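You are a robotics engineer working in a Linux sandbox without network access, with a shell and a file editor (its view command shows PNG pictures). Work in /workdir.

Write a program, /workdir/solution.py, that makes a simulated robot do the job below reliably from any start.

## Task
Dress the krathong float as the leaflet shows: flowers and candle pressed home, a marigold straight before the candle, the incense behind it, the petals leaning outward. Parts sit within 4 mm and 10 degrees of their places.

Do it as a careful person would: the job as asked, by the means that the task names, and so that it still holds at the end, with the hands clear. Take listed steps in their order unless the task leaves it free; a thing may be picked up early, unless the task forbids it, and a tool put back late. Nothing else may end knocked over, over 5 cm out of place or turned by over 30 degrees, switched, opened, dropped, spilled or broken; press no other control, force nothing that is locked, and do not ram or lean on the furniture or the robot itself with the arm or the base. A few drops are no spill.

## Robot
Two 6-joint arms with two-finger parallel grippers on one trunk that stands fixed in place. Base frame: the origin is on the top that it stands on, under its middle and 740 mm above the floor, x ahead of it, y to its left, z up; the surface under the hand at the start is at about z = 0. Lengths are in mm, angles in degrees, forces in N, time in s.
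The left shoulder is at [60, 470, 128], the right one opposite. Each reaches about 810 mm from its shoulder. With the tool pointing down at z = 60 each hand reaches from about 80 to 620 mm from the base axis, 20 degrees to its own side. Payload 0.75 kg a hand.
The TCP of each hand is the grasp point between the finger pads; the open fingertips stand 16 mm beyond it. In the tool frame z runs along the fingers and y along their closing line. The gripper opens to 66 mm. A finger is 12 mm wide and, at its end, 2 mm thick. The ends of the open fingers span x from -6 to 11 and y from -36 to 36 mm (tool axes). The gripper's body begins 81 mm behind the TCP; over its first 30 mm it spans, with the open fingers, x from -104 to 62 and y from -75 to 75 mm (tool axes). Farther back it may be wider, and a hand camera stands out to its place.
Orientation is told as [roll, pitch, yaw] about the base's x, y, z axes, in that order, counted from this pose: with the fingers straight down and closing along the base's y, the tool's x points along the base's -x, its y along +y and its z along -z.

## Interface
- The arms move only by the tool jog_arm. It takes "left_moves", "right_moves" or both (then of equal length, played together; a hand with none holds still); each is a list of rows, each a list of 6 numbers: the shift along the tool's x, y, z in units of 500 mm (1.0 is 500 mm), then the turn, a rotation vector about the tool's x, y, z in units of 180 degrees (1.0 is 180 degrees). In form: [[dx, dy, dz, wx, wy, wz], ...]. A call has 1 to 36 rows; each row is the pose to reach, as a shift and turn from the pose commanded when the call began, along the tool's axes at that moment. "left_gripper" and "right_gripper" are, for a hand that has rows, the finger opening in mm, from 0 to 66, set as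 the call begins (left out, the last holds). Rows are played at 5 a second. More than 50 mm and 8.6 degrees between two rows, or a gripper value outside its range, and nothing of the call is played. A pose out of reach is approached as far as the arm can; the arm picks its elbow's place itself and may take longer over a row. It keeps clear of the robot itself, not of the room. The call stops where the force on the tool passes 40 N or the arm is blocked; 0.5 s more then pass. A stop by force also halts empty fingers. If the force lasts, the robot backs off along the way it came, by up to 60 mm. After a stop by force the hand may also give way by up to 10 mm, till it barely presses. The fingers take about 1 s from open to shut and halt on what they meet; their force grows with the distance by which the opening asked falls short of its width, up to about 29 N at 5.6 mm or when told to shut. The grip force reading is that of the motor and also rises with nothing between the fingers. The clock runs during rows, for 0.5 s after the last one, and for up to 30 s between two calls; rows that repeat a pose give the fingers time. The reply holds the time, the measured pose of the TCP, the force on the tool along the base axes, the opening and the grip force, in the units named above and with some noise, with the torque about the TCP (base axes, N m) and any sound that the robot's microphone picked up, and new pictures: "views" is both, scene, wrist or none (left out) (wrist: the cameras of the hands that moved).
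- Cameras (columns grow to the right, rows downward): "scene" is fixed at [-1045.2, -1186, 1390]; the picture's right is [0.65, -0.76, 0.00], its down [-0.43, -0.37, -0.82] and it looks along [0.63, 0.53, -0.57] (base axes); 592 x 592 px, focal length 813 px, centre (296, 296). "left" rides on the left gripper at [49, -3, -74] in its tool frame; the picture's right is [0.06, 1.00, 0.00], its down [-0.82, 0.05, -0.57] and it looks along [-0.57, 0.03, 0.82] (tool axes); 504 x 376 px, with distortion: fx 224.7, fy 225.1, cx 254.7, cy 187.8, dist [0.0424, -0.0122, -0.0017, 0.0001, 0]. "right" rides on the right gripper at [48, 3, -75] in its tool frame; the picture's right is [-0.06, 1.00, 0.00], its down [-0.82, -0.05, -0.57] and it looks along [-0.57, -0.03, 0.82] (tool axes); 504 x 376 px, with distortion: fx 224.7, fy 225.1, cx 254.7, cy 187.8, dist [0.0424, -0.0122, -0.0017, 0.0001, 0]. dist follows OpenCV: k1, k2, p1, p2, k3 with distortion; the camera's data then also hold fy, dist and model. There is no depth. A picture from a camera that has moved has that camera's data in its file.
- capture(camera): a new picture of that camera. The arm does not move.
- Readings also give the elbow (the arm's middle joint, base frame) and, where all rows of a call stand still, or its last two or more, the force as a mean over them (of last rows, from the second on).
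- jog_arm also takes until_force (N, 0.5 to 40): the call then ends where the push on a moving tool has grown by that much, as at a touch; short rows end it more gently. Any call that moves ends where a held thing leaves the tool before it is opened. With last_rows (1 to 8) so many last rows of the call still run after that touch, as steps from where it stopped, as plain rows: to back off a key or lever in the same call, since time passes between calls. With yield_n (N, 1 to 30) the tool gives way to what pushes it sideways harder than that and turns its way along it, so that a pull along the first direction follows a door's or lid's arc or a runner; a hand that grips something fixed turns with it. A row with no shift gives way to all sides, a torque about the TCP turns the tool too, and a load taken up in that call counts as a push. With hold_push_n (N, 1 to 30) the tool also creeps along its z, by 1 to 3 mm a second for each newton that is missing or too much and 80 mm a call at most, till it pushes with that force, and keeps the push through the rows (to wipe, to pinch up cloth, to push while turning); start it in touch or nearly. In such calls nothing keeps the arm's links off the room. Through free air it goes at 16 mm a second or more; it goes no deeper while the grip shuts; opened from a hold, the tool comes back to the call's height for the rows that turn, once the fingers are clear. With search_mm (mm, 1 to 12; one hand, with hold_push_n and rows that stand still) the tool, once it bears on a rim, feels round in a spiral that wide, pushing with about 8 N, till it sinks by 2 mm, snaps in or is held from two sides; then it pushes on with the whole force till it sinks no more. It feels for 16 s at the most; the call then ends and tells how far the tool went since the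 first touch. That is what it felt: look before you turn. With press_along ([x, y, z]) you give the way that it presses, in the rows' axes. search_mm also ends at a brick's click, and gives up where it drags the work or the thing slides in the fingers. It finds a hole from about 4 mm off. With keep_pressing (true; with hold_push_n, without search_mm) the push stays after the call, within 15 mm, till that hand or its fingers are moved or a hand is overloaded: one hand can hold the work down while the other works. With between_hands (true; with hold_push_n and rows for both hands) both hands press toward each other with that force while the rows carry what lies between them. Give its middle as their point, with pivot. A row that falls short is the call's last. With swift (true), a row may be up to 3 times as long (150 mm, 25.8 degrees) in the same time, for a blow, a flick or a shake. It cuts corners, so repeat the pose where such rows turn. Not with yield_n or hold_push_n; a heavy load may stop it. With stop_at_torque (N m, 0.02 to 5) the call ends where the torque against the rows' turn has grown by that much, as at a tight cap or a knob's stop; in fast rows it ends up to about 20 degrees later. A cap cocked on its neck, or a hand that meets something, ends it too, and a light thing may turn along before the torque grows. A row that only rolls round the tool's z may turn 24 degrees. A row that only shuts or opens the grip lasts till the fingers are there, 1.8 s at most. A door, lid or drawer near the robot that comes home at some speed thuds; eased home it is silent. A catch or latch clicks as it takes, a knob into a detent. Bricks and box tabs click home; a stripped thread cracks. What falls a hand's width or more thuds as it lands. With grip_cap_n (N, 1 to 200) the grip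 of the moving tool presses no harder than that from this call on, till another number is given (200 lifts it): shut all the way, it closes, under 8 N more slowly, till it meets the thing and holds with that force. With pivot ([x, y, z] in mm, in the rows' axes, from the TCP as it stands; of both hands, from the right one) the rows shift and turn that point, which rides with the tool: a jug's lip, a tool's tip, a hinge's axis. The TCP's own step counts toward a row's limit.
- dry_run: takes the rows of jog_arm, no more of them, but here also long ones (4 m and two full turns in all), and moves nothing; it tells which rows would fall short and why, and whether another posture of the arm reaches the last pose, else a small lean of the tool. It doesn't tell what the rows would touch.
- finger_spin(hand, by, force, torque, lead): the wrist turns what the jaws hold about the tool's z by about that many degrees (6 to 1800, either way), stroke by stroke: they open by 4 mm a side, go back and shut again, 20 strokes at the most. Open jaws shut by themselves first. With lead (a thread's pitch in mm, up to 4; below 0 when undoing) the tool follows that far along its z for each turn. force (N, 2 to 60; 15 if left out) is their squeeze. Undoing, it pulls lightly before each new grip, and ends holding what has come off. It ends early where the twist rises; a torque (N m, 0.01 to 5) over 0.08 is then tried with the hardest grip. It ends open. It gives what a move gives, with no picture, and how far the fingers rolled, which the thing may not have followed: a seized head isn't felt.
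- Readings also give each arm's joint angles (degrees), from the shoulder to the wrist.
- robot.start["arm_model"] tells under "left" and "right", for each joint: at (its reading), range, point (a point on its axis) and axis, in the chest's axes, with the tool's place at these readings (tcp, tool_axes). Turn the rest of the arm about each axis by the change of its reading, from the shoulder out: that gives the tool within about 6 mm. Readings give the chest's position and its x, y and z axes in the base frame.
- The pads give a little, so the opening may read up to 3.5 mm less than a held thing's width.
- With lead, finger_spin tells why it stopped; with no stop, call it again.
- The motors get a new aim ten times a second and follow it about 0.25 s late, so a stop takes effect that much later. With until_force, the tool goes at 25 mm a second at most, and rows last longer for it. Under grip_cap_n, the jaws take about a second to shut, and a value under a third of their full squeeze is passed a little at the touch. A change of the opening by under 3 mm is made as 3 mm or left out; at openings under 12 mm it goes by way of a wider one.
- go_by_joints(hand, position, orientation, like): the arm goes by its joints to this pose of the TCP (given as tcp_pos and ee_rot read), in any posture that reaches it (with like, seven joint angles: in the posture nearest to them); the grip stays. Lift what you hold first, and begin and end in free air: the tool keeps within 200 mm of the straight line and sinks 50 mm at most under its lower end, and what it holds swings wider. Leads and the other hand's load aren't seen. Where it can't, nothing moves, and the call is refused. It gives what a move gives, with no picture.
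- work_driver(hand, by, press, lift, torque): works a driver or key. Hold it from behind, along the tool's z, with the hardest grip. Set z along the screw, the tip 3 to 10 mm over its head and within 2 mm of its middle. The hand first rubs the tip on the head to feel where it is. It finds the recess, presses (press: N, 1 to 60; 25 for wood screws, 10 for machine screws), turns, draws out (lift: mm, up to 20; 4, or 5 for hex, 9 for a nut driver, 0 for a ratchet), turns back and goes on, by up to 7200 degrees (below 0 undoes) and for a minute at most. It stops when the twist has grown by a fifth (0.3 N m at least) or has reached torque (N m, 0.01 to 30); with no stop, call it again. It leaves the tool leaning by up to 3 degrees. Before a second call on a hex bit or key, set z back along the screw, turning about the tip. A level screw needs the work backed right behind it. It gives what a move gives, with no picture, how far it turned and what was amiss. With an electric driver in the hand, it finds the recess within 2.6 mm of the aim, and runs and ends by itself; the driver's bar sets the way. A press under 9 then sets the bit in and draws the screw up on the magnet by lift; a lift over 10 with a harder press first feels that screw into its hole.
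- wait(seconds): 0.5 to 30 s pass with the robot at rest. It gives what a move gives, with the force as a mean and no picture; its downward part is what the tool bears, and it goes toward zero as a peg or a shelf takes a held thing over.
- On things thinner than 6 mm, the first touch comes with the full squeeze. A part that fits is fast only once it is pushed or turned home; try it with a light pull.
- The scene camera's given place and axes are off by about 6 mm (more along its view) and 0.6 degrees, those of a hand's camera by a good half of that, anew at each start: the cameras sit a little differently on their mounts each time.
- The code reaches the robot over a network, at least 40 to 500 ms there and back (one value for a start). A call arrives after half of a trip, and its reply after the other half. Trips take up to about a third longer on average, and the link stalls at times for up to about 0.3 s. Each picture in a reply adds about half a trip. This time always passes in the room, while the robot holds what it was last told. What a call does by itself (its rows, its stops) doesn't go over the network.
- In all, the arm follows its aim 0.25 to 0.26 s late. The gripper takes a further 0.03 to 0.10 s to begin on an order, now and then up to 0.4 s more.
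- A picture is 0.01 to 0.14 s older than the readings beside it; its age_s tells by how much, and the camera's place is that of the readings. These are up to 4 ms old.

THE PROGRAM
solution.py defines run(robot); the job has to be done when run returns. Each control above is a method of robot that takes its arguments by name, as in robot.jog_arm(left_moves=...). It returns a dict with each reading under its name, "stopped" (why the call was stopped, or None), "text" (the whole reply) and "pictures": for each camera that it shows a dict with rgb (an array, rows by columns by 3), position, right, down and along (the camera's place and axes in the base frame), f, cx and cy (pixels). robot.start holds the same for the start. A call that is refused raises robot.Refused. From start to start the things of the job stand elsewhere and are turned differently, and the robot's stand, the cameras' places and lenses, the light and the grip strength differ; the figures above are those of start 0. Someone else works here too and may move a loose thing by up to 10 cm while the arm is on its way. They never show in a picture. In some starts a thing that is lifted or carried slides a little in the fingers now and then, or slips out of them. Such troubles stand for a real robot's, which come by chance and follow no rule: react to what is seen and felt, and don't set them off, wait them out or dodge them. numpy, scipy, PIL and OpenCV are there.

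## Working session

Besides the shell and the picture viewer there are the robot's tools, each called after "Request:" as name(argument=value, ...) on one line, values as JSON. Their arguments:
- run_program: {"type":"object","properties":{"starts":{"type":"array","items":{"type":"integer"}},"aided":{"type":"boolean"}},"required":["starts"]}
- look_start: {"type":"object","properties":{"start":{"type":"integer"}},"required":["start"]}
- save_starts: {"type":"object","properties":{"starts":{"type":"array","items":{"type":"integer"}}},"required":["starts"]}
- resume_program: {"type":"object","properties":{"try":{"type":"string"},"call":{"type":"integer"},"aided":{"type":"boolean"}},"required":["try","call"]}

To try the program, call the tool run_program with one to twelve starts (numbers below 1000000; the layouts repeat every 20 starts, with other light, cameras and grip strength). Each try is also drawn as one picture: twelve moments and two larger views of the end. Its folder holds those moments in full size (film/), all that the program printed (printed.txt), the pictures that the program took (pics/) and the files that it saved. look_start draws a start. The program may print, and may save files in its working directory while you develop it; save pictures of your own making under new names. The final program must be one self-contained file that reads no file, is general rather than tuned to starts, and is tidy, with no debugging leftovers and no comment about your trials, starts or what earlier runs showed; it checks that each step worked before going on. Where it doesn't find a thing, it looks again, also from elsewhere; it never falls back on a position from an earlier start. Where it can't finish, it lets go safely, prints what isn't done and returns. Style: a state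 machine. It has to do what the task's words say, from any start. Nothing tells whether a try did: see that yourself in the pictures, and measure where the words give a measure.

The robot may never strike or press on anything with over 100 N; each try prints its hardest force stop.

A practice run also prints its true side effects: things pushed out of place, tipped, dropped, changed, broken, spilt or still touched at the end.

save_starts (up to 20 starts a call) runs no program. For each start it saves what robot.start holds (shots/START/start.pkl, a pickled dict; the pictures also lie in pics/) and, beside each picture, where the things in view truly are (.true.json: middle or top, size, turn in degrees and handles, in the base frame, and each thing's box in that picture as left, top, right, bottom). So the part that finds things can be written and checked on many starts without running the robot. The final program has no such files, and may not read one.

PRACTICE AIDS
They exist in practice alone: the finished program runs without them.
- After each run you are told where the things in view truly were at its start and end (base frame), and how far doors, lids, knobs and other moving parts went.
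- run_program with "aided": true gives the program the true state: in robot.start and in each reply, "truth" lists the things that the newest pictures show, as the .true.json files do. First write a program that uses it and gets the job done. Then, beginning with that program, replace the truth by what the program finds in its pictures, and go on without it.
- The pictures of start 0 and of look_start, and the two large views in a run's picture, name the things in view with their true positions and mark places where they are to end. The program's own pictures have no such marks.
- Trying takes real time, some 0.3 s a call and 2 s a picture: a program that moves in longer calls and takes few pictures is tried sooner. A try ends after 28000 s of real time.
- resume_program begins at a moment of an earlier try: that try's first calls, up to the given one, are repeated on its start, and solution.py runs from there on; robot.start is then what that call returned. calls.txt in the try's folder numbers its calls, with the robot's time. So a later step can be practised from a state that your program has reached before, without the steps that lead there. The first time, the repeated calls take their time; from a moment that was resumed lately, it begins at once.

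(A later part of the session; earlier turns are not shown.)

```bash
cd /workdir && sed -n 860,1260p solution.py
```

```text
    def edge(self, view, pose, *corners):
        """Corners of the outline on the camera's side, in the part's frame."""
        near = np.sign(apply(inverse(pose), view.pose[:3, 3])[1])
        return apply(BLADE, [[0, near * BLADE_OUTLINE[k][1], BLADE_OUTLINE[k][0]] for k in corners])

    def match_held(self, view, pose, reach):
        low, high = apply(pose, self.edge(view, pose, 2, 4))
        middle, rows = low + (high - low) * np.linspace(0.08, 0.62, 14)[:, None], []
        across = unit(view.project(high) - view.project(low))[::-1] * vec(1, -1)
        for face in np.outer((-2, 2), (pose @ BLADE)[:3, 0]):
            outward = np.sign(across @ (view.project(low + face) - view.project(low)))
            rows.append(trace_rise(view, middle + face, outward * across, min(reach, 6) / 2 + 0.5))
        return weighted(np.vstack(rows), 0.5)

    def bumped(self, error):
        super().bumped(error)
        self.spread = vec(0.4, 1.0, 1.5, 5.0, 0.8, 0.6)

    def ends(self, view, pose, frame):
        """The strip has three marks: the apex, the widest point, where it turns pale, and the base."""
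        marks = self.edge(view, pose, 6, 2, 0)
        marks[0, 1] *= -1
        apex, widest, _ = view.project(apply(pose, marks))
        down = unit(widest - apex)

        def distances(pose):
            return (view.project(apply(pose, marks)) - apex) @ down
        expected = np.array([distances(self.slid(slide)) for slide in SLIDES])
        scatter = np.array([distances(frame @ nudge(np.eye(4), move) @ inverse(frame) @ self.slid(0)) - expected[0]
                            for move in np.diag(self.spread)[1:4]])
        steps = colour_steps(view, apex, down, 45 - expected[0, 0], expected[0, 2] + 35)
        found, noise, slide = read_marks(steps, expected, scatter.T @ scatter)
        rows = [[*marks[k], *down, *(apex + distance * down), 1.2 / noise[k] ** 2] for k, distance in found.items()]
        return np.array(rows) if rows else None, slide


def read_marks(steps, expected, covariance):
    """Take colour steps along a petal's strip for its marks, in the likeliest way.

    expected holds the marks' distances after each of SLIDES. Gives the distances of the marks that show, their
    errors and the slide. The two lower marks may merge into one; the strip between the marks is plain.
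    """
    upper = [step for step in steps if step[0] < expected[-1, 0] + 25] + [None]
    lower = [step for step in steps if step[0] > expected[-1, 1] - 30] + [None]
    best = (-np.inf, {}, None, 0.0)
    for apex, widest, base in itertools.product(upper, lower, lower):
        if not (widest or base) or widest and base and not 0 <= base[0] - widest[0] < 22:
            continue
        found = {k: step[0] for k, step in enumerate((apex, widest, base)) if step}
        noise, used = vec(0.8, 0.5, 2.5 if base is widest else 0.65), {apex, widest, base} - {None}
        passed = [strength for distance, strength in set(steps) - used
                  if found.get(0, expected[-1, 0] + 10) < distance < max(found.values())]
        evidence = (sum(min(np.log(strength / 0.3), 2.6) for _, strength in used) + 1.7 * (base is widest)
                    - np.log(np.maximum(passed, 1)).sum())
        spread = (covariance + np.diag(noise ** 2))[np.ix_([*found], [*found])]
        misses = [*found.values()] - expected[:, [*found]]
        merits = (1.5 * evidence - np.log(np.linalg.det(spread / 25)) / 2 - SLIDE_TOLLS
                  - 5 * np.log1p((misses @ np.linalg.inv(spread) * misses).sum(axis=1) / 7))
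        if merits.max() > best[0]:
            best = (merits.max(), found, noise, np.average(SLIDES, weights=np.exp(merits - merits.max())))
    return best[1:]

# ---------------------------------------------------------------- the slice and the racks

SLICE_RADIUS, SLICE_TOP, RACK_TOP = 89.0, 36.0, 26.0
HEAD_WEIGHT, RIM_WEIGHT, SLOT_WEIGHT, HOLE_WEIGHT = 0.02, 0.15, 0.4, 10.0
GRID_STEP, GRID_CORNER, GRID_SIZE = 3.0, vec(-30.0, -620.0), (230, 420)


def plan_view(views, score, height):
    """The views' scores laid out on a level plane, as seen from above."""
    cells = np.stack(np.meshgrid(*map(np.arange, GRID_SIZE), indexing="ij"), -1) * GRID_STEP + GRID_CORNER
    points = np.dstack([cells, np.full(GRID_SIZE, height)])
    total, seen = np.zeros(GRID_SIZE, np.float32), np.zeros(GRID_SIZE, np.float32)
    for view in views:
        pixels = view.project(points).astype(np.float32)
        steep = (view.pose[2, 3] - height) / np.linalg.norm(points - view.pose[:3, 3], axis=2)
        weight = view.shows(pixels) * ramp(steep, 0.3, 0.8) * cv2.remap(1 - view.mask("black"), pixels, None, 1)
        total += weight * cv2.remap(score(view), pixels, None, 1)
        seen += weight
    return total / np.maximum(seen, 0.5)


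class Thing:
    """Something loose that stands flat on the table."""

    pose, neighbours = None, ()
    margins, least = (8, 26), 0.15      # the band round it that should not have its colours, and the score to beat

    def covers(self, point):
        return self.pose is not None and self.distance(apply(inverse(self.pose), point)) < 0

    def candidates(self, views, count=3):
        """The poses at which the thing's footprint best covers its colours."""
        chart = plan_view(views, self.score, self.top)
        cells = (np.stack(np.mgrid[-55:56, -55:56], -1) * GRID_STEP).reshape(-1, 2)
        scores = []
        for yaw in self.yaws:
            gap = self.distance(apply(rot_z(-yaw), np.c_[cells, np.zeros(len(cells))])).reshape(111, 111)
            stamp = (gap < -2) - 0.7 * ((gap > self.margins[0]) & (gap < self.margins[1]))
            scores.append(cv2.filter2D(chart, -1, stamp / (gap < -2).sum(), borderType=cv2.BORDER_CONSTANT))
        best, yaws = np.max(scores, axis=0), np.argmax(scores, axis=0)
        for _ in range(count):
            cell = np.unravel_index(best.argmax(), best.shape)
            if best[cell] > self.least:
                yield flat(*(GRID_CORNER + GRID_STEP * vec(*cell)), self.yaws[yaws[cell]])
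            cv2.circle(best, (int(cell[1]), int(cell[0])), 12, -9.0, -1)

    def fit(self, hand, view, guess, slack, reaches, match=None):
        spread = vec(slack, slack, view.doubt[0], view.doubt[1], view.doubt[1], slack / 2)
        return Fit(view, guess, lambda pose, reach: (match or self.match)(view, pose, reach), spread, reaches,
                   shift(hand.true(view.read)[:3, 3]))

    def track(self, hand, view):
        """Find the thing in a new view, where it was or wherever it has been moved to."""
        if self.pose is not None:
            for slack, reaches in ((3.0, (6, 3, 2)), (8.0, (20, 10, 4, 2))):
                if self.accept(hand, view, self.settle(hand, view, self.pose, slack, reaches)):
                    return True
        for rough in self.candidates([view]):
            guess = self.refine(hand, view, rough)
            if guess is not None and self.accept(hand, view, self.settle(hand, view, guess, 10.0, (12, 6, 3, 2))):
                return True
        return False

    def settle(self, hand, view, guess, slack, reaches):
        return self.fit(hand, view, guess, slack, reaches)

    def accept(self, hand, view, fit):
        if not self.agrees(view, fit) or any(other.covers(fit.pose[:3, 3]) for other in self.neighbours):
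            return False
        self.pose = hand.level(view, fit.pose)
        return True


class Seat:
    """A hole or slot in the slice; its x points outward, and it takes one kind of part."""

    def __init__(self, kind, pose):
        self.kind, self.pose, self.part = kind, raised(pose, SLICE_TOP), None
        self.doubtful = False       # whether its part was left without proof that it is home
        mouth = box(1.7, 10.55, 0, 0)[[0, 2, 6, 4]] if kind == "petal" else ring(2.32, 0)
        self.mouth, self.home = apply(self.pose, mouth), self.pose @ shift(0, 0, -KINDS[kind].depth)


class Slice(Thing):
    """The banana trunk slice. The candle's front is toward its -y."""

    name, top, yaws = "slice", SLICE_TOP, [0.0]
    handles = ring(77, SLICE_TOP, 8)        # where fingertips may press on it to draw it
    surface = np.vstack([ring(radius, SLICE_TOP, int(0.8 * radius)) for radius in np.arange(9.0, 90.0, 8.0)]
                        + [ring(SLICE_RADIUS, height, 60) for height in (12, 24)])

    def __init__(self):
        self.seats = [Seat(("marigold", "amaranth")[k % 2], rot_z(45 * k) @ shift(53, 0, 0)) for k in range(8)]
        self.seats += [Seat("candle", shift(0, -13, 0))]
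        self.seats += [Seat("incense", shift(x, y, 0)) for x, y in ((18, 12), (0, 19), (-18, 12))]
        self.seats += [Seat("petal", rot_z(22.5 + 45 * k) @ shift(79, 0, 0)) for k in range(8)]

    def distance(self, points):
        return np.linalg.norm(points[..., :2], axis=-1) - SLICE_RADIUS

    def score(self, view):
        cream = view.mask("cream")
        return cream - 0.6 * view.mask("cloth") * (1 - cream) - view.mask("wood")

    def parts(self):
        return [seat.part for seat in self.seats if seat.part]

    def free(self, view, pose):
        """A mask of what shows past the hand and the parts that stand in the slice."""
        return view.free_of([apply(pose @ part.local, part.kind.body) for part in self.parts()])

    def rim(self, view, pose, free):
        points, normals = silhouette(view, apply(pose, ring(SLICE_RADIUS - 2.5, SLICE_TOP, 90)), 5)
        shown = view.in_sight(points, free)
        return points[shown], normals[shown]

    def slot_edges(self, view, pose, free):
        edges = [np.hstack(silhouette(view, apply(pose, seat.mouth), 2.0)) for seat in self.seats
                 if seat.kind == "petal" and not seat.part and view.shows(view.project(apply(pose, seat.mouth))).any()]
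        edges = np.vstack(edges + [np.zeros((0, 5))])
        edges = edges[view.in_sight(edges[:, :3], free)]
        return edges[:, :3], -edges[:, 3:]

    def match_rim(self, view, pose, reach):
        return weighted(trace_shade(view, *self.rim(view, pose, self.free(view, pose)), reach, (-9, -0.08)), RIM_WEIGHT)

    def match_holes(self, view, pose, reach):
        points, pixels, spots = [], [], view.spots()
        for seat in self.seats if len(spots) else []:
            mouth = view.project(apply(pose, seat.mouth))
            if seat.part or seat.kind == "petal" or not view.shows(mouth).all():
                continue
            middle, area = (pose @ seat.pose)[:3, 3], cv2.contourArea(mouth.astype(np.float32))
            misses = np.linalg.norm(spots[:, :2] - view.project(middle), axis=1)
            misses[np.abs(spots[:, 2] - area) > 0.3 * area + 5] = np.inf
            if misses.min() < reach:
                points.append(middle)
                pixels.append(spots[misses.argmin(), :2])
        return pin_down(np.reshape(points, (-1, 3)), np.reshape(pixels, (-1, 2)), HOLE_WEIGHT)

    def match(self, view, pose, reach):
        slots = trace_shade(view, *self.slot_edges(view, pose, self.free(view, pose)), reach, (-0.3, 0.3))
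        heads = [weighted(part.match(view, pose @ part.local, max(reach, 4)), HEAD_WEIGHT)
                 for part in self.parts() if part.kind.snaps]
        return np.vstack([self.match_holes(view, pose, reach), self.match_rim(view, pose, reach),
                          weighted(slots, SLOT_WEIGHT)] + heads)

    def settle(self, hand, view, guess, slack, reaches):
        """Much of the rim and the slots fits nearly as well when the slice is a little off, so try around that."""
        fit = self.fit(hand, view, guess, slack, reaches)
        middle = shift(difference(fit.pose, guess)[:3] * vec(1, 1, 0) * (slack > 5)) @ guess
        for _ in range(3):
            starts = [middle @ rot_z(turn) for turn in range(-16, 17, 4) if turn]
            starts += [shift(step) @ middle for step in np.vstack([ring(6, 0, 6), ring(12, 0, 9)])]
            best = max((self.fit(hand, view, start, slack, (8, 4, 2)) for start in starts), key=self.support)
            if self.support(best) < 1.1 * self.support(fit) + 2:
                break
            fit, middle = best, flat(*best.pose[:2, 3], heading(best.pose[:, 0]))
        return fit

    def support(self, fit):
        """How much of the picture bears a fit out."""
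        worth = np.select([fit.rows[:, 7] == HEAD_WEIGHT, fit.rows[:, 7] == HOLE_WEIGHT], [0.5, 5.0], 1.0)
        return float(worth @ (np.abs(fit.misses) < 1.3))

    def likeness(self, view, pose):
        """How many of the open holes and of the parts show where this pose has them."""
        holes = apply(pose, np.reshape([seat.pose[:3, 3] for seat in self.seats if not seat.part], (-1, 3)))
        gaps = np.linalg.norm(view.project(holes)[:, None] - view.spots()[:, :2], axis=2).min(axis=1, initial=999)
        gaps *= length(pose[:3, 3] - view.pose[:3, 3]) / view.focal
        return np.exp(-(gaps / 4) ** 2).sum() + sum(
            view.share(part.kind.colour, apply(pose @ part.local, part.kind.core)).mean() for part in self.parts())

    def refine(self, hand, view, guess):
        """Centre a rough pose by the rim and turn it the way that the view shows, unless that leaves doubt."""
        guess = self.fit(hand, view, guess, 15.0, (25, 12, 6, 3), self.match_rim).pose
        poses = [guess @ rot_z(yaw) for yaw in range(0, 360, 2)]
        as_before = [self.pose is not None and length(difference(pose, self.pose)[3:]) < 22 for pose in poses]
        merits = np.array([self.likeness(view, pose) for pose in poses]) + 0.4 * np.array(as_before)
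        lead = merits.max() - np.roll(merits, -merits.argmax())[11:-10].max()
        only_slots_left = all(seat.part or seat.kind == "petal" for seat in self.seats)
        return poses[merits.argmax()] if lead > (0.2 if only_slots_left else 0.9) else None

    def gapes(self, view, seat):
        """Whether a seat shows as a dark mark with bare slice all round it."""
        mouth, middle = apply(self.pose, seat.mouth), (self.pose @ seat.pose)[:3, 3]
        around = apply(self.pose @ seat.pose, ring(5.5, 0) * vec(1, 2.7 if seat.kind == "petal" else 1, 1))
        inside = np.median(sample(view.bright, view.project(0.7 * middle + 0.3 * mouth)))
        return inside < 0.3 and view.share("pale", around).mean() > 0.55

    def agrees(self, view, fit):
        """The rim and the open holes and slots are where the fit expects them, and no other turn fits better."""
        rim = ((fit.rows[:, 7] == RIM_WEIGHT) & (np.abs(fit.misses) < 1.3)).sum()
        free = self.free(view, fit.pose)
        points, normals = self.rim(view, fit.pose, free)
        bare = (sample(view.mask("pale"), view.project(points) - 3 * normals) > 0.5).sum()
        middles = apply(fit.pose, [seat.pose[:3, 3] for seat in self.seats])
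        wanted = view.in_sight(middles, cv2.erode(free, np.ones((5, 5), np.uint8))) & [not s.part for s in self.seats]
        around = sample(cv2.dilate(view.bright, np.ones((11, 11), np.uint8)), view.project(middles))
        faintest = 0.72 + 0.18 * ramp(np.linalg.norm(middles - view.pose[:3, 3], axis=1), 150, 260)
        dark = sample(cv2.erode(view.bright, np.ones((5, 5), np.uint8)), view.project(middles)) < faintest * around
        turned = [self.likeness(view, fit.pose @ rot_z(yaw)) for yaw in range(0, 360, 45)]
        return (rim >= (0.25 if turned[0] > 4 else 0.45) * bare and self.support(fit) >= 30
                and (wanted & ~dark).sum() <= wanted.sum() // 6 and max(turned) < turned[0] + 1.5)


class Rack(Thing):
    """A wooden block with parts standing in it."""

    top, yaws = RACK_TOP, np.arange(-90.0, 90.0, 6.0)
    handles, shifted = np.array([[x, 0, RACK_TOP] for x in (-50, 0, 50)]), False

    def __init__(self, name, half, places):
        self.name, self.half = name, vec(*half)
        self.surface = np.array([[x, y, RACK_TOP] for x in np.linspace(-half[0], half[0], half[0] // 5 + 1)
                                 for y in np.linspace(-half[1], half[1], half[1] // 5 + 1)])
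        self.parts = [(Petal if kind == "petal" else Part)(kind, self, raised(place, RACK_TOP - KINDS[kind].depth))
                      for kind, place in places]

    def distance(self, points):
        return (np.abs(points[..., :2]) - self.half).max(axis=-1)

    def score(self, view):
        own = {part.kind.colour for part in self.parts}
        return view.mask("wood") - view.mask("cloth") + sum(view.mask(colour) * (1 if colour in own else -2)
                                                            for colour in ("orange", "purple", "green"))

    def outline(self, view, pose):
        points, normals = silhouette(view, apply(pose, box(*self.half, 0, RACK_TOP)))
        straight = (np.abs(apply(inverse(pose), points)[:, :2]) - self.half).min(axis=1) < -6
        return points[straight], normals[straight]

    def match(self, view, pose, reach):
        edges = weighted(trace(view, *self.outline(view, pose), "wood", reach, "cloth"), 0.5)
        return np.vstack([edges] + [part.match(view, pose @ part.local, reach) for part in self.parts
                                    if part.holder is self and self.pose is not None and reach < 25])

    def refine(self, hand, view, guess):
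        """Fit a rough pose by the edges and take the way round in which the parts show best."""
        guess = self.fit(hand, view, guess, 15.0, (25, 12, 6, 3)).pose
        return max((guess, guess @ rot_z(180)), key=lambda pose: self.parts_shown(view, pose))

    def parts_shown(self, view, pose):
        return sum(view.share(part.kind.colour, apply(pose @ part.local, part.kind.body)).mean()
                   for part in self.parts if part.holder is self and part.kind.name != "incense")

    def rise(self, view, point):
        """How far this point of the rack is surely off the table."""
        fit = Fit(view, self.pose, lambda pose, reach: self.match(view, pose, reach), vec(3, 3, 10, 4, 4, 2),
                  (20, 10, 4, 2), shift(point))
        return fit.change[2] - 2 * fit.doubt[2]

    def agrees(self, view, fit):
        """The edges fit in both directions, and no bare table shows inside them."""
        points, normals = self.outline(view, fit.pose)
        bare = (sample(view.mask("cloth"), view.project(points) - 4 * normals) > 0.5).sum()
        misses = np.abs(fit.misses[fit.rows[:, 7] == 0.5])
        count = (misses < 1.5).sum()
        return count >= 15 and bare <= 0.1 * count and count > 0.7 * len(misses)


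class Level(Thing):
    """A height at which a petal may lie flat. It also holds loose parts, in the base frame."""

    pose, yaws, margins, least = np.eye(4), np.arange(0.0, 360.0, 10.0), (3, 8), 0.8

    def __init__(self, height):
        self.top = height + 2.6

    def distance(self, points):
        half = np.interp(points[..., 0] + 25, *np.transpose(((-18, 10), (-0.1, 10)) + BLADE_OUTLINE))
        return np.maximum(np.abs(points[..., 1]) - half, np.abs(points[..., 0]) - 42.5)

    def score(self, view):
        return view.mask("green")

    def petal_at(self, place):
        return raised(place, self.top) @ shift(-25, 0, 0) @ rot_y(90) @ inverse(BLADE)


def make_racks():
    flowers = [(kind, shift(x, y, 0)) for kind, y in (("marigold", 27.5), ("amaranth", -27.5))
               for x in (-82.5, -27.5, 27.5, 82.5)]
    sticks = [("incense" if x > -75 else "candle", shift(x, 0, 0)) for x in (-75, -25, 25, 75)]
    petals = [("petal", flat(x + 1, y, 180) @ rot_y(3)) for x in (-87, -29, 29, 87) for y in (-45, 45)]
    return (Rack("flower rack", (105, 50), flowers), Rack("stick rack", (100, 30), sticks),
            Rack("petal rack", (105, 75), petals))


# ---------------------------------------------------------------- keeping clear

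HAND_BOXES = np.array([[[0, 0, -93.5], [31, 78, 18.5]],         # middle and half size of the fingers' rail,
                       [[48, 0, -97.5], [18, 18, 27.5]],        # the camera,
                       [[-59, 0, -127.5], [59, 45, 32.5]],      # the motor
                       [[0, 0, -185.0], [35, 40, 70.0]]])       # and the wrist
HAND_CORNERS = np.vstack([box(*half[:2], -half[2], half[2]) + middle for middle, half in HAND_BOXES])
POLE = np.vstack([ring(52 if height < 150 else 35, height, 20) for height in range(10, 420, 18)])
FOOT = np.vstack([ring(100 if height < 90 else 60, height, 60) for height in (40, 60, 80, 105, 130)])   # of an arm
WIDE = 28.0             # the least opening with which it goes round a part
BLOCKED = 10.0          # the cost of a way from which on it is not taken
RACK_SHIFT = 30.0       # by how much a rack may be drawn out of its place
REACH_LIMITS = {"right": 545.0, "left": 430.0}      # of the slice's middle from the working shoulder


def outside(excess):
    """Distance from a box, given by how far a point exceeds its half sizes."""
    return np.linalg.norm(np.maximum(excess, 0), axis=-1) + np.minimum(excess.max(axis=-1), 0)


def hand_gaps(points, opening):
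    """Distance of points, given in the tool's frame, from the hand."""
    x, y, z = points.T
    back = np.clip(16 - z, 0, 96)
    thick = 1 + 0.16 * back
    finger = np.c_[np.abs(x - 2) - 5.5 - 0.3 * back, np.abs(np.abs(y) - opening / 2 - thick) - thick,
                   np.abs(z + 32) - 48]
    return np.minimum(outside(finger), outside(np.abs(points - HAND_BOXES[:, :1]) - HAND_BOXES[:, 1:]).min(axis=0))


def forearm_gap(hand, pose):
    """The room between the robot's pole and an arm that reaches past it."""
    arm = (pose[:3, 3] - HAND * pose[:3, 2] - hand.shoulder)[:2]
    return length(hand.shoulder[:2] + arm * np.clip(-hand.shoulder[:2] @ arm / (arm @ arm), 0, 1)) - 68


class Obstacles:
    """Groups of points that a hand has to keep clear of; the room behind them counts less."""

    def __init__(self, groups, backdrop):
        groups = groups + [backdrop]
        self.points, self.count = np.vstack(groups), len(groups)
        self.group = np.repeat(np.arange(len(groups)), [len(group) for group in groups])

    def gaps(self, pose, opening, part=None):
        """The gap to each group and to the table, of the hand and of a part that it holds."""
        local = apply(inverse(pose), self.points)
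        near = np.linalg.norm(local - vec(-10, 0, -60), axis=1) < 230
        found = hand_gaps(local[near], opening)
```

```bash
cd /workdir && sed -n 1260,1640p solution.py
```

```text
        found = hand_gaps(local[near], opening)
        lowest = np.vstack([HAND_CORNERS, box(5.5, opening / 2 + 2, 16, 16) + vec(2, 0, 0)])
        if part:
            low, high = np.minimum(part.kind.body.min(axis=0), 0), part.kind.body.max(axis=0)
            around = apply(inverse(part.local), local[near])
            found = np.minimum(found, outside(np.abs(around - (low + high) / 2) - (high - low) / 2))
            lowest = np.vstack([lowest, part.local[:3, 3]])
        gaps = np.full(self.count, 99.0)
        np.minimum.at(gaps, self.group[near], found)
        gaps[-1] = 5 + gaps[-1] / 4
        return np.r_[gaps, apply(pose, lowest)[:, 2].min()]

    def hidden(self, eye, point):
        """From 0 to 1, how nearly something stands in the line of sight to a point on the slice."""
        offsets = self.points[self.points[:, 2] > SLICE_TOP + 2] - point
        way = unit(eye - point)
        along = np.clip(offsets @ way, 0, length(eye - point))
        return float(ramp(np.linalg.norm(offsets - along[:, None] * way, axis=1).min(), 7, 3))

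    def cost(self, hand, poses, opening):
        """How cramped and awkward a straight way through these poses is."""
        reads = [hand.reading_for(pose) for pose in poses]
        joints = np.array([hand.solve(read) for read in reads])
        margin = min((joints - JOINT_LOW).min(), (JOINT_HIGH - joints).min(), joints[:, 4].min() - 12)
        if margin < 2:
            return 99.0 - margin
        gaps = np.min([np.r_[self.gaps(pose, opening), forearm_gap(hand, pose)] for pose in poses], axis=0)
        foot = hand_gaps(apply(inverse(reads[0]), FOOT + hand.shoulder * vec(1, 1, 0)), opening).min()
        return float((np.maximum(1 - gaps / 10, 0) ** 2).sum() + 5 * np.maximum(-gaps, 0).sum()
                     + 2.0 * ramp(foot, 35, 17) ** 2 + BLOCKED * (foot < 17)
                     + 0.3 * ramp(margin, 20, 0) ** 2 + 0.4 * ramp(joints[:, 4].min(), 45, 10) ** 2
                     + 2.0 * ramp(joints[:, 2].min(), 55, 24) ** 2 + 0.1 * (np.abs(joints[:, 3]).max() / 90) ** 2)


def within_reach(hand, pose):
    """The pose, leant outward and drawn toward the shoulder as far as wrist and elbow need."""
    inward = unit((hand.shoulder - pose[:3, 3]) * vec(1, 1, 0))
    for _ in range(100):
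        joints = hand.solve(pose)
        if joints[4] > JOINT_HIGH[4] - 3:
            pose = nudge(pose, np.r_[0, 0, 0, 2 * np.cross(UP, inward)])
        elif joints[2] < JOINT_LOW[2] + 4:
            pose = shift(8 * inward) @ pose
        else:
            break
    return pose


def route(hand, goal, obstacles):
    """Read poses to a true one: up, across and down, by the lowest way that is clear."""
    start, goal, opening = hand.read, hand.reading_for(goal), max(hand.width, 20)
    best = (-np.inf, None)
    for rise in (0, 15, 30, 50, 75, 100, 140, 190):
        height = max(start[2, 3], goal[2, 3]) + rise
        first, last = (within_reach(hand, raised(pose, height - pose[2, 3])) for pose in (start, goal))
        back = unit(np.cross(UP, last[:3, 3] - first[:3, 3]))
        for detour in (0, 60, -60):
            middle = hand.straight(first, last, 30)
            middle = [within_reach(hand, shift(back * detour * np.sin(np.pi * (k + 1) / len(middle))) @ pose)
                      for k, pose in enumerate(middle)]
            if min(hand.margin(pose) for pose in middle) < 0:
                continue
            gap = min(obstacles.gaps(hand.true(pose), opening, hand.part)[:-2].min() for pose in middle)
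            merit = min(gap, 18) - rise / 100 - abs(detour) / 20
            if merit > best[0]:
                best = (merit, hand.straight(start, first, 25) + middle + hand.straight(last, goal, 25) + [goal])
            if gap >= 18:
                return best[1]
    if best[0] < 0:
        raise Trouble(f"there is no clear way for the {hand.side} hand")
    return best[1]


def viewpoint(hand, target, height, turn, lean, obstacles):
    """A clear pose from which the hand's camera sees a point between and below the fingers."""
    options = []
    for rise, share in ((0, 1), (0, 0.7), (0, 0.4), (0, 0), (35, 1), (35, 0), (70, 0)):
        yaw = heading(target - hand.shoulder) + turn * share
        for slant in range(lean, 50, 5):
            pose = hand_pose(vec(0, 0, height + rise), yaw, slant)
            eye = (pose @ hand.mount)[:3, 3]
            seen = eye + rot_z(yaw)[:3, 0] * (eye[2] - target[2]) * np.tan(np.radians(slant + 18))
            pose = shift((target - seen) * vec(1, 1, 0)) @ pose
            if hand.solve(pose)[2] > JOINT_LOW[2] + 10:
                break
        pose = within_reach(hand, pose)
        gap = obstacles.gaps(pose, hand.width, hand.part)[:-2].min()
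        options.append((min(gap, forearm_gap(hand, pose), hand.margin(pose) * 4, 14), pose))
    return max(options, key=lambda option: option[0])[1]


class Bench:
    """What is known of the things on the table, and the plans that follow from it."""

    def __init__(self):
        self.slice, self.racks = Slice(), make_racks()
        self.parts = [part for rack in self.racks for part in rack.parts]
        for rack in self.racks:
            rack.neighbours = [other for other in self.racks if other is not rack]

    def obstacles(self, without=()):
        groups, backdrop = [POLE], [np.zeros((0, 3))]
        for thing in (self.slice, *self.racks):
            if thing.pose is not None:
                points = apply(thing.pose, thing.surface)
                foot = max(points[:, 0].max() + 12, 470)
                backdrop.append(np.array([[foot + 0.4 * z, thing.pose[1, 3] + y, z]
                                          for y in range(-160, 161, 20) for z in range(10, 280, 20)]))
                groups += [points] * (thing not in without)
        groups += [apply(part.pose, part.kind.body[::1 + len(part.kind.body) // 100]) for part in self.parts
                   if part not in without and isinstance(part.holder, Thing) and part.holder.pose is not None]
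        return Obstacles(groups, np.vstack(backdrop))

    def open_seats(self, hand, kind):
        """The empty seats for a kind of part, in the order in which they are best filled.

        Petal slots that the other hand can reach are left to the last, since it sets the petals that have fallen.
        """
        seats = [seat for seat in self.slice.seats if seat.kind == kind.name]
        shoulder = hand.shoulder * vec(1, -1 if kind.name == "petal" else 1, 1)
        far_first = sorted(seats, key=lambda seat: -length((self.slice.pose @ seat.pose)[:3, 3] - shoulder))
        if kind.name == "incense" and len(seats) == 3:
            far_first = seats if far_first.index(seats[0]) < far_first.index(seats[2]) else seats[::-1]
        return [seat for seat in far_first if not seat.part]

    def plan_place(self, hand, part, local, seats):
        """The cost, the seat and the part's pose in the slice that suit a part held like this."""
        kind, obstacles, options = part.kind, self.obstacles([part]), []
        for rank, seat in enumerate(seats):
            for yaw in [0] if kind.name == "petal" else range(0, 360, 8):
                home = seat.home @ rot_z(yaw)
                pose = self.slice.pose @ home @ inverse(local)
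                cost = obstacles.cost(hand, [pose, raised(pose, kind.depth + 30)], kind.opening)
                cost += 2 * obstacles.hidden((raised(pose, kind.depth + 3) @ hand.mount)[:3, 3],
                                             (self.slice.pose @ seat.pose)[:3, 3])
                options.append((cost + 1.5 * rank, seat, home))
            if min(option[0] for option in options) < 1.5 * (rank + 1):
                break
        return min(options, key=lambda option: option[0])

    def plan_pick(self, hand, parts):
        """The cost, the part and the tool's pose on it that are easiest both to take and to set."""
        options, placing, seats = [], {}, self.open_seats(hand, parts[0].kind)
        for part in parts:
            obstacles = self.obstacles([part])
            for toll, grip in part.kind.grips:
                pose, slant = part.pose @ grip, tuple(np.round(grip[2, :3], 2))
                cost = obstacles.cost(hand, [pose, part.backed(pose, 25), part.hover(grip)],
                                      max(part.kind.opening, WIDE))
                if cost < BLOCKED and slant not in placing:
                    placing[slant] = self.plan_place(hand, part, inverse(grip), seats)[0]
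                toll += 3 * part.doubts + sum(length(difference(grip, other)) < 20 for other in part.tried) / 2
                options.append((toll + cost + placing.get(slant, 0), part, grip))
        return min(options, key=lambda option: option[0])

    def plan_edge_grip(self, hand, petal):
        """The cost, a level frame on a lying petal, and the tool's pose in it with the fingertips at its edges."""
        blade, obstacles = petal.pose @ BLADE, self.obstacles([petal, petal.rack])
        frame = shift(apply(blade, 10 * UP)[:2].tolist() + [petal.holder.top]) @ rot_z(heading(blade[:, 2]))
        grips = [hand_pose(np.zeros(3), yaw) @ shift(-2, 0, -13.7) for yaw in (0, 180)]
        return min(((obstacles.cost(hand, [raised(frame @ grip, 4), raised(frame @ grip, 70)], 66), frame, grip)
                    for grip in grips), key=lambda option: option[0])

    def plan_rest(self, hand):
        """The tool's pose in which the held part lies lowest on a clear spot of the table."""
        part, obstacles, options = hand.part, self.obstacles(), []
        points = apply(part.local, np.vstack([part.kind.body, part.kind.stem]))
        for x in range(180, 441, 65):
            for y in np.sign(hand.shoulder[1]) * np.arange(0, 481, 80):
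                for lean, roll in ((0, 0), (35, 0), (-35, 0), (0, 45), (0, -45)):
                    pose = hand_pose(vec(x, y, 0), heading(vec(x, y, 0) - hand.shoulder), lean) @ rot_x(roll)
                    pose = raised(pose, 2 - apply(pose, points)[:, 2].min())
                    cramped = ramp(obstacles.gaps(pose, 66, part)[:-1].min(), 60, 0)
                    options.append((obstacles.cost(hand, [pose, raised(pose, 40)], 66) + 3 * cramped
                                    + apply(pose, points)[:, 2].mean() / 20, pose))
        return min(options, key=lambda option: option[0])[1]

    def plan_push(self, hand, part):
        """The cost and the tool's pose on a part for pressing on its top with the fingertips."""
        obstacles, options = self.obstacles([part]), []
        for yaw in range(0, 360, 20):
            for lean in (0, 15, 30):
                grip = hand_pose(part.kind.body[:, 2].max() * UP, yaw, lean) @ shift(-FINGERTIPS)
                pose = part.pose @ grip
                options.append((obstacles.cost(hand, [pose, raised(pose, 25)], 4) + lean / 50, grip))
        return min(options, key=lambda option: option[0])

    def rack_gap(self, places):
        """The room between the slice, at each of these places, and the nearest rack."""
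        return np.min([outside(np.abs(apply(inverse(rack.pose), places)[..., :2]) - rack.half)
                       for rack in self.racks], axis=0) - SLICE_RADIUS

    def station(self, hand):
        """A place within easy reach of the hand to which the slice can be drawn in a straight line."""
        here = self.slice.pose[:3, 3]
        places = np.array([[x, y, 0.0] for x in range(150, 400, 5) for y in range(-100, 300, 5)])
        ways = self.rack_gap(here + (places - here) * np.linspace(0.15, 1, 12)[:, None, None])
        reach = np.linalg.norm((places - hand.shoulder)[:, :2], axis=1) - REACH_LIMITS[hand.side]
        cost = (np.maximum(reach + 30, 0) + 2 * np.maximum(reach - 40, 0)
                + 2 * np.maximum(245 - np.linalg.norm(places, axis=1), 0)
                + 0.7 * np.maximum(45 - ways[-1], 0) + 20 * np.maximum(min(22, self.rack_gap(here)) - ways.min(0), 0)
                + 0.05 * np.linalg.norm(places - here, axis=1))
        return places[cost.argmin()]

    def clear_of_shoulder(self, hand, part):
        """A short way for a rack that takes this part of it away from the hand's shoulder."""
        def merit(way):
            gap = outside(np.abs(apply(inverse(part.rack.pose), self.slice.pose[:3, 3] - way)[:2]) - part.rack.half)
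            return length((part.pose[:3, 3] + way - hand.shoulder)[:2]) + 2 * min(gap - SLICE_RADIUS - 20, 0)
        return max(ring(RACK_SHIFT, 0, 24), key=merit)

    def plan_drag(self, hand, thing, way):
        """The cost and the tool's pose on a thing for drawing it along a way with the fingertips."""
        obstacles, options = self.obstacles([thing]), []
        still = self.obstacles([thing] + [part for part in self.parts if part.holder is thing])
        for spot in thing.handles:
            trailing = 0.5 - 0.5 * unit(way) @ unit(thing.pose[:3, :3] @ spot * vec(1, 1, 0))
            for yaw in range(0, 360, 30):
                for lean in (0, 18, 36):
                    grip = hand_pose(spot, yaw, lean) @ shift(-2, 0, -16)
                    grip = raised(grip, 5.5 * np.sin(np.radians(lean)))
                    pose = thing.pose @ grip
                    cost = obstacles.cost(hand, [pose, raised(pose, 40)], 12)
                    if cost < BLOCKED:
                        cost += still.cost(hand, [shift(way * t) @ pose for t in (0.5, 1.15)], 12)
                    options.append((cost + 2 * trailing + lean / 100, grip))
        return min(options, key=lambda option: option[0])

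# ---------------------------------------------------------------- the job

PARKED = {"left": hand_pose(vec(240, 420, 260), -15), "right": hand_pose(vec(240, -410, 260), 15)}
OVERVIEW = {"left": ((330, 330), (330, 60)), "right": ((330, -300), (330, -130), (300, 40))}
OFFER = shift(300, -30, 225) @ rot_z(-105) @ rot_y(-70)     # where a petal passes from hand to hand, tip along x
AIM_OFF = (0, 0, 0.5, 0.9, 0, 1.2, 1.4, 0, 1.7, 2.0, 0.7, 2.4)      # by how much to aim beside a seat after misses
HARDEST_PUSH = 35               # N
PATIENCE, SETBACK = 90, 8       # the steps that one part may take, and as how many a trouble counts


class Job:
    """The state machine. Each state does one step, checks it and returns the next state."""

    def __init__(self, robot):
        self.robot, self.bench = robot, Bench()
        self.slice = self.bench.slice
        self.hands = {side: Hand(robot, side) for side in ("left", "right")}
        self.hand = self.hands["right"]
        self.kind = self.seat = self.home = self.line = None
        self.misses = self.effort = self.drags = 0
        self.surveyed = []
        self.searched = False       # whether a fallen petal has been looked for since the last sign of one
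        self.lost_at = None         # where that sign was
        self.wanted = None          # a part that takes extra steps to get at
        self.edge_grip = None       # the left hand's grip while it holds a petal by the edges
        self.trouble = None         # the last thing that went wrong

    def run(self):
        state = self.survey
        while state and self.effort < PATIENCE + 3 * SETBACK:
            self.effort += 1
            if self.effort > PATIENCE:
                state = self.give_up
            try:
                state = state()
            except (Trouble, self.robot.Refused, ValueError, IndexError, cv2.error) as trouble:
                self.effort, self.trouble, state = self.effort + SETBACK, trouble, self.recover
        self.report()

    def report(self):
        for kind in KINDS:
            count = sum(seat.kind == kind and not seat.part for seat in self.slice.seats)
            if count:
                print(f"Not done: {count} x {kind} not set in the slice.")
            count = sum(seat.kind == kind and seat.doubtful for seat in self.slice.seats if seat.part)
            if count:
                print(f"Not sure: {count} x {kind} set, but not found to be home.")
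        if self.effort > PATIENCE:
            print(f"Gave up: {self.trouble or 'a part does not go in'}.")

    # Moves and looks that the states share.

    def use(self, side):
        """Make this the working hand, with the other one out of its way."""
        if self.hand.side != side:
            self.travel(PARKED[self.hand.side])
            self.hand = self.hands[side]
        return self.hand

    def travel(self, pose, **options):
        self.hand.follow(route(self.hand, pose, self.bench.obstacles()), **options)

    def look_at(self, target, height, turn=0, lean=5):
        self.travel(viewpoint(self.hand, target, height, turn, lean, self.bench.obstacles()))
        return self.hand.look()

    def overview(self):
        return [self.look_at(vec(x, y, 20), 250) for x, y in OVERVIEW[self.hand.side]]

    def find(self, thing, views=None):
        """Look for a thing where it was, then wherever an overview suggests."""
        def places():
            if thing.pose is not None:
                yield thing.pose
            yield from thing.candidates(views or self.overview())
        for place in places():
            for height, turn, lean in ((215, 0, 10), (200, -40, 20), (200, 40, 20)):
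                if thing.track(self.hand, self.look_at(apply(place, thing.top * UP), height, turn, lean)):
                    return
        raise Trouble(f"the {thing.name} is nowhere to be seen")

    def calibrate(self):
        """Learn the working hand's errors from views of the slice; return an overview."""
        hand = self.hand
        views = self.overview()
        hand.white = table_colour(views)
        for view in views:
            view.paint(hand.white)
        self.find(self.slice, views)
        sights = []
        for height, turn, lean in ((175, -55, 15), (175, 0, 28), (175, 55, 15), (165, 15, 0),
                                   (150, -30, 25), (150, 30, 25), (150, 0, 12)):
            if len(sights) < 4:
                view = self.look_at(apply(self.slice.pose, SLICE_TOP * UP), height, turn, lean)
                sights += [view] * self.slice.track(hand, view)
        if len(sights) < 2:
            raise Trouble("the slice shows too poorly to go by")
        hand.find_fingers(views + sights)
        hand.calibrate(sights)
        self.find(self.slice)
        for view in views:
            view.pose = hand.model(view.read, hand.offsets) @ hand.mount
        return views

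    def drag(self, thing, way):
        """Press the fingertips on a thing and draw it along; tell whether there was room to do that."""
        hand = self.hand
        cost, grip = self.bench.plan_drag(hand, thing, way)
        if cost >= BLOCKED:
            return False
        self.travel(raised(thing.pose @ grip, 45), grip=12)
        before = thing.pose
        if not thing.track(hand, hand.look()) or length(difference(thing.pose, before)) > 15:
            raise Trouble(f"the {thing.name} is not where it was")
        hand.go(raised(thing.pose @ grip, -3), 8)
        start = hand.read
        hand.bear([start] * 2, FINGERTIPS, -20 * UP)
        hand.bear(hand.straight(start, shift(way) @ start, 8), FINGERTIPS, 3 * unit(way) - 20 * UP)
        hand.relax()
        thing.pose = shift(way) @ thing.pose
        hand.go(raised(hand.pose, 45))
        self.find(thing)
        return True

    def over_seat(self, height):
        """The hand's pose with the held part's point this high over the mouth of its seat."""
        return raised(self.slice.pose @ self.home @ inverse(self.hand.part.local), self.kind.depth + height)

    def mouth(self):
        return (self.slice.pose @ self.seat.pose)[:3, 3]

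    def offset(self):
        """Where the held part's point is, counted from the mouth of its seat."""
        return self.hand.part.pose[:3, 3] - self.mouth()

    def backdrop(self, pose):
        """From 0 to 1, how plain the slice is behind the held part's point, seen with the hand in this pose."""
        hand = self.hand
        if not self.kind.pin:
            return 1.0
        eye, pin = (pose @ hand.mount)[:3, 3], apply(pose @ hand.part.local, np.outer((-3, 0, 3, 6), UP))
        behind = eye + (pin - eye) * (eye[2] - SLICE_TOP) / (eye[2] - pin[:, 2:])
        like_pin = [seat for seat in self.slice.seats if seat.part or self.kind.name != "incense"]
        holes = apply(self.slice.pose, np.reshape([seat.pose[:3, 3] for seat in like_pin], (-1, 3)))
        return min(ramp(np.linalg.norm(holes[:, None] - behind, axis=2).min(initial=99), 3.5, 6.5),
                   1 - self.bench.obstacles().hidden(eye, behind[1]))

    def sight(self):
        """Find the slice in a new view, and the held part too where its point shows well."""
        hand = self.hand
        view = hand.look()
        if not hand.holds():
            raise Trouble(f"the {self.kind.name} has slipped out")
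```

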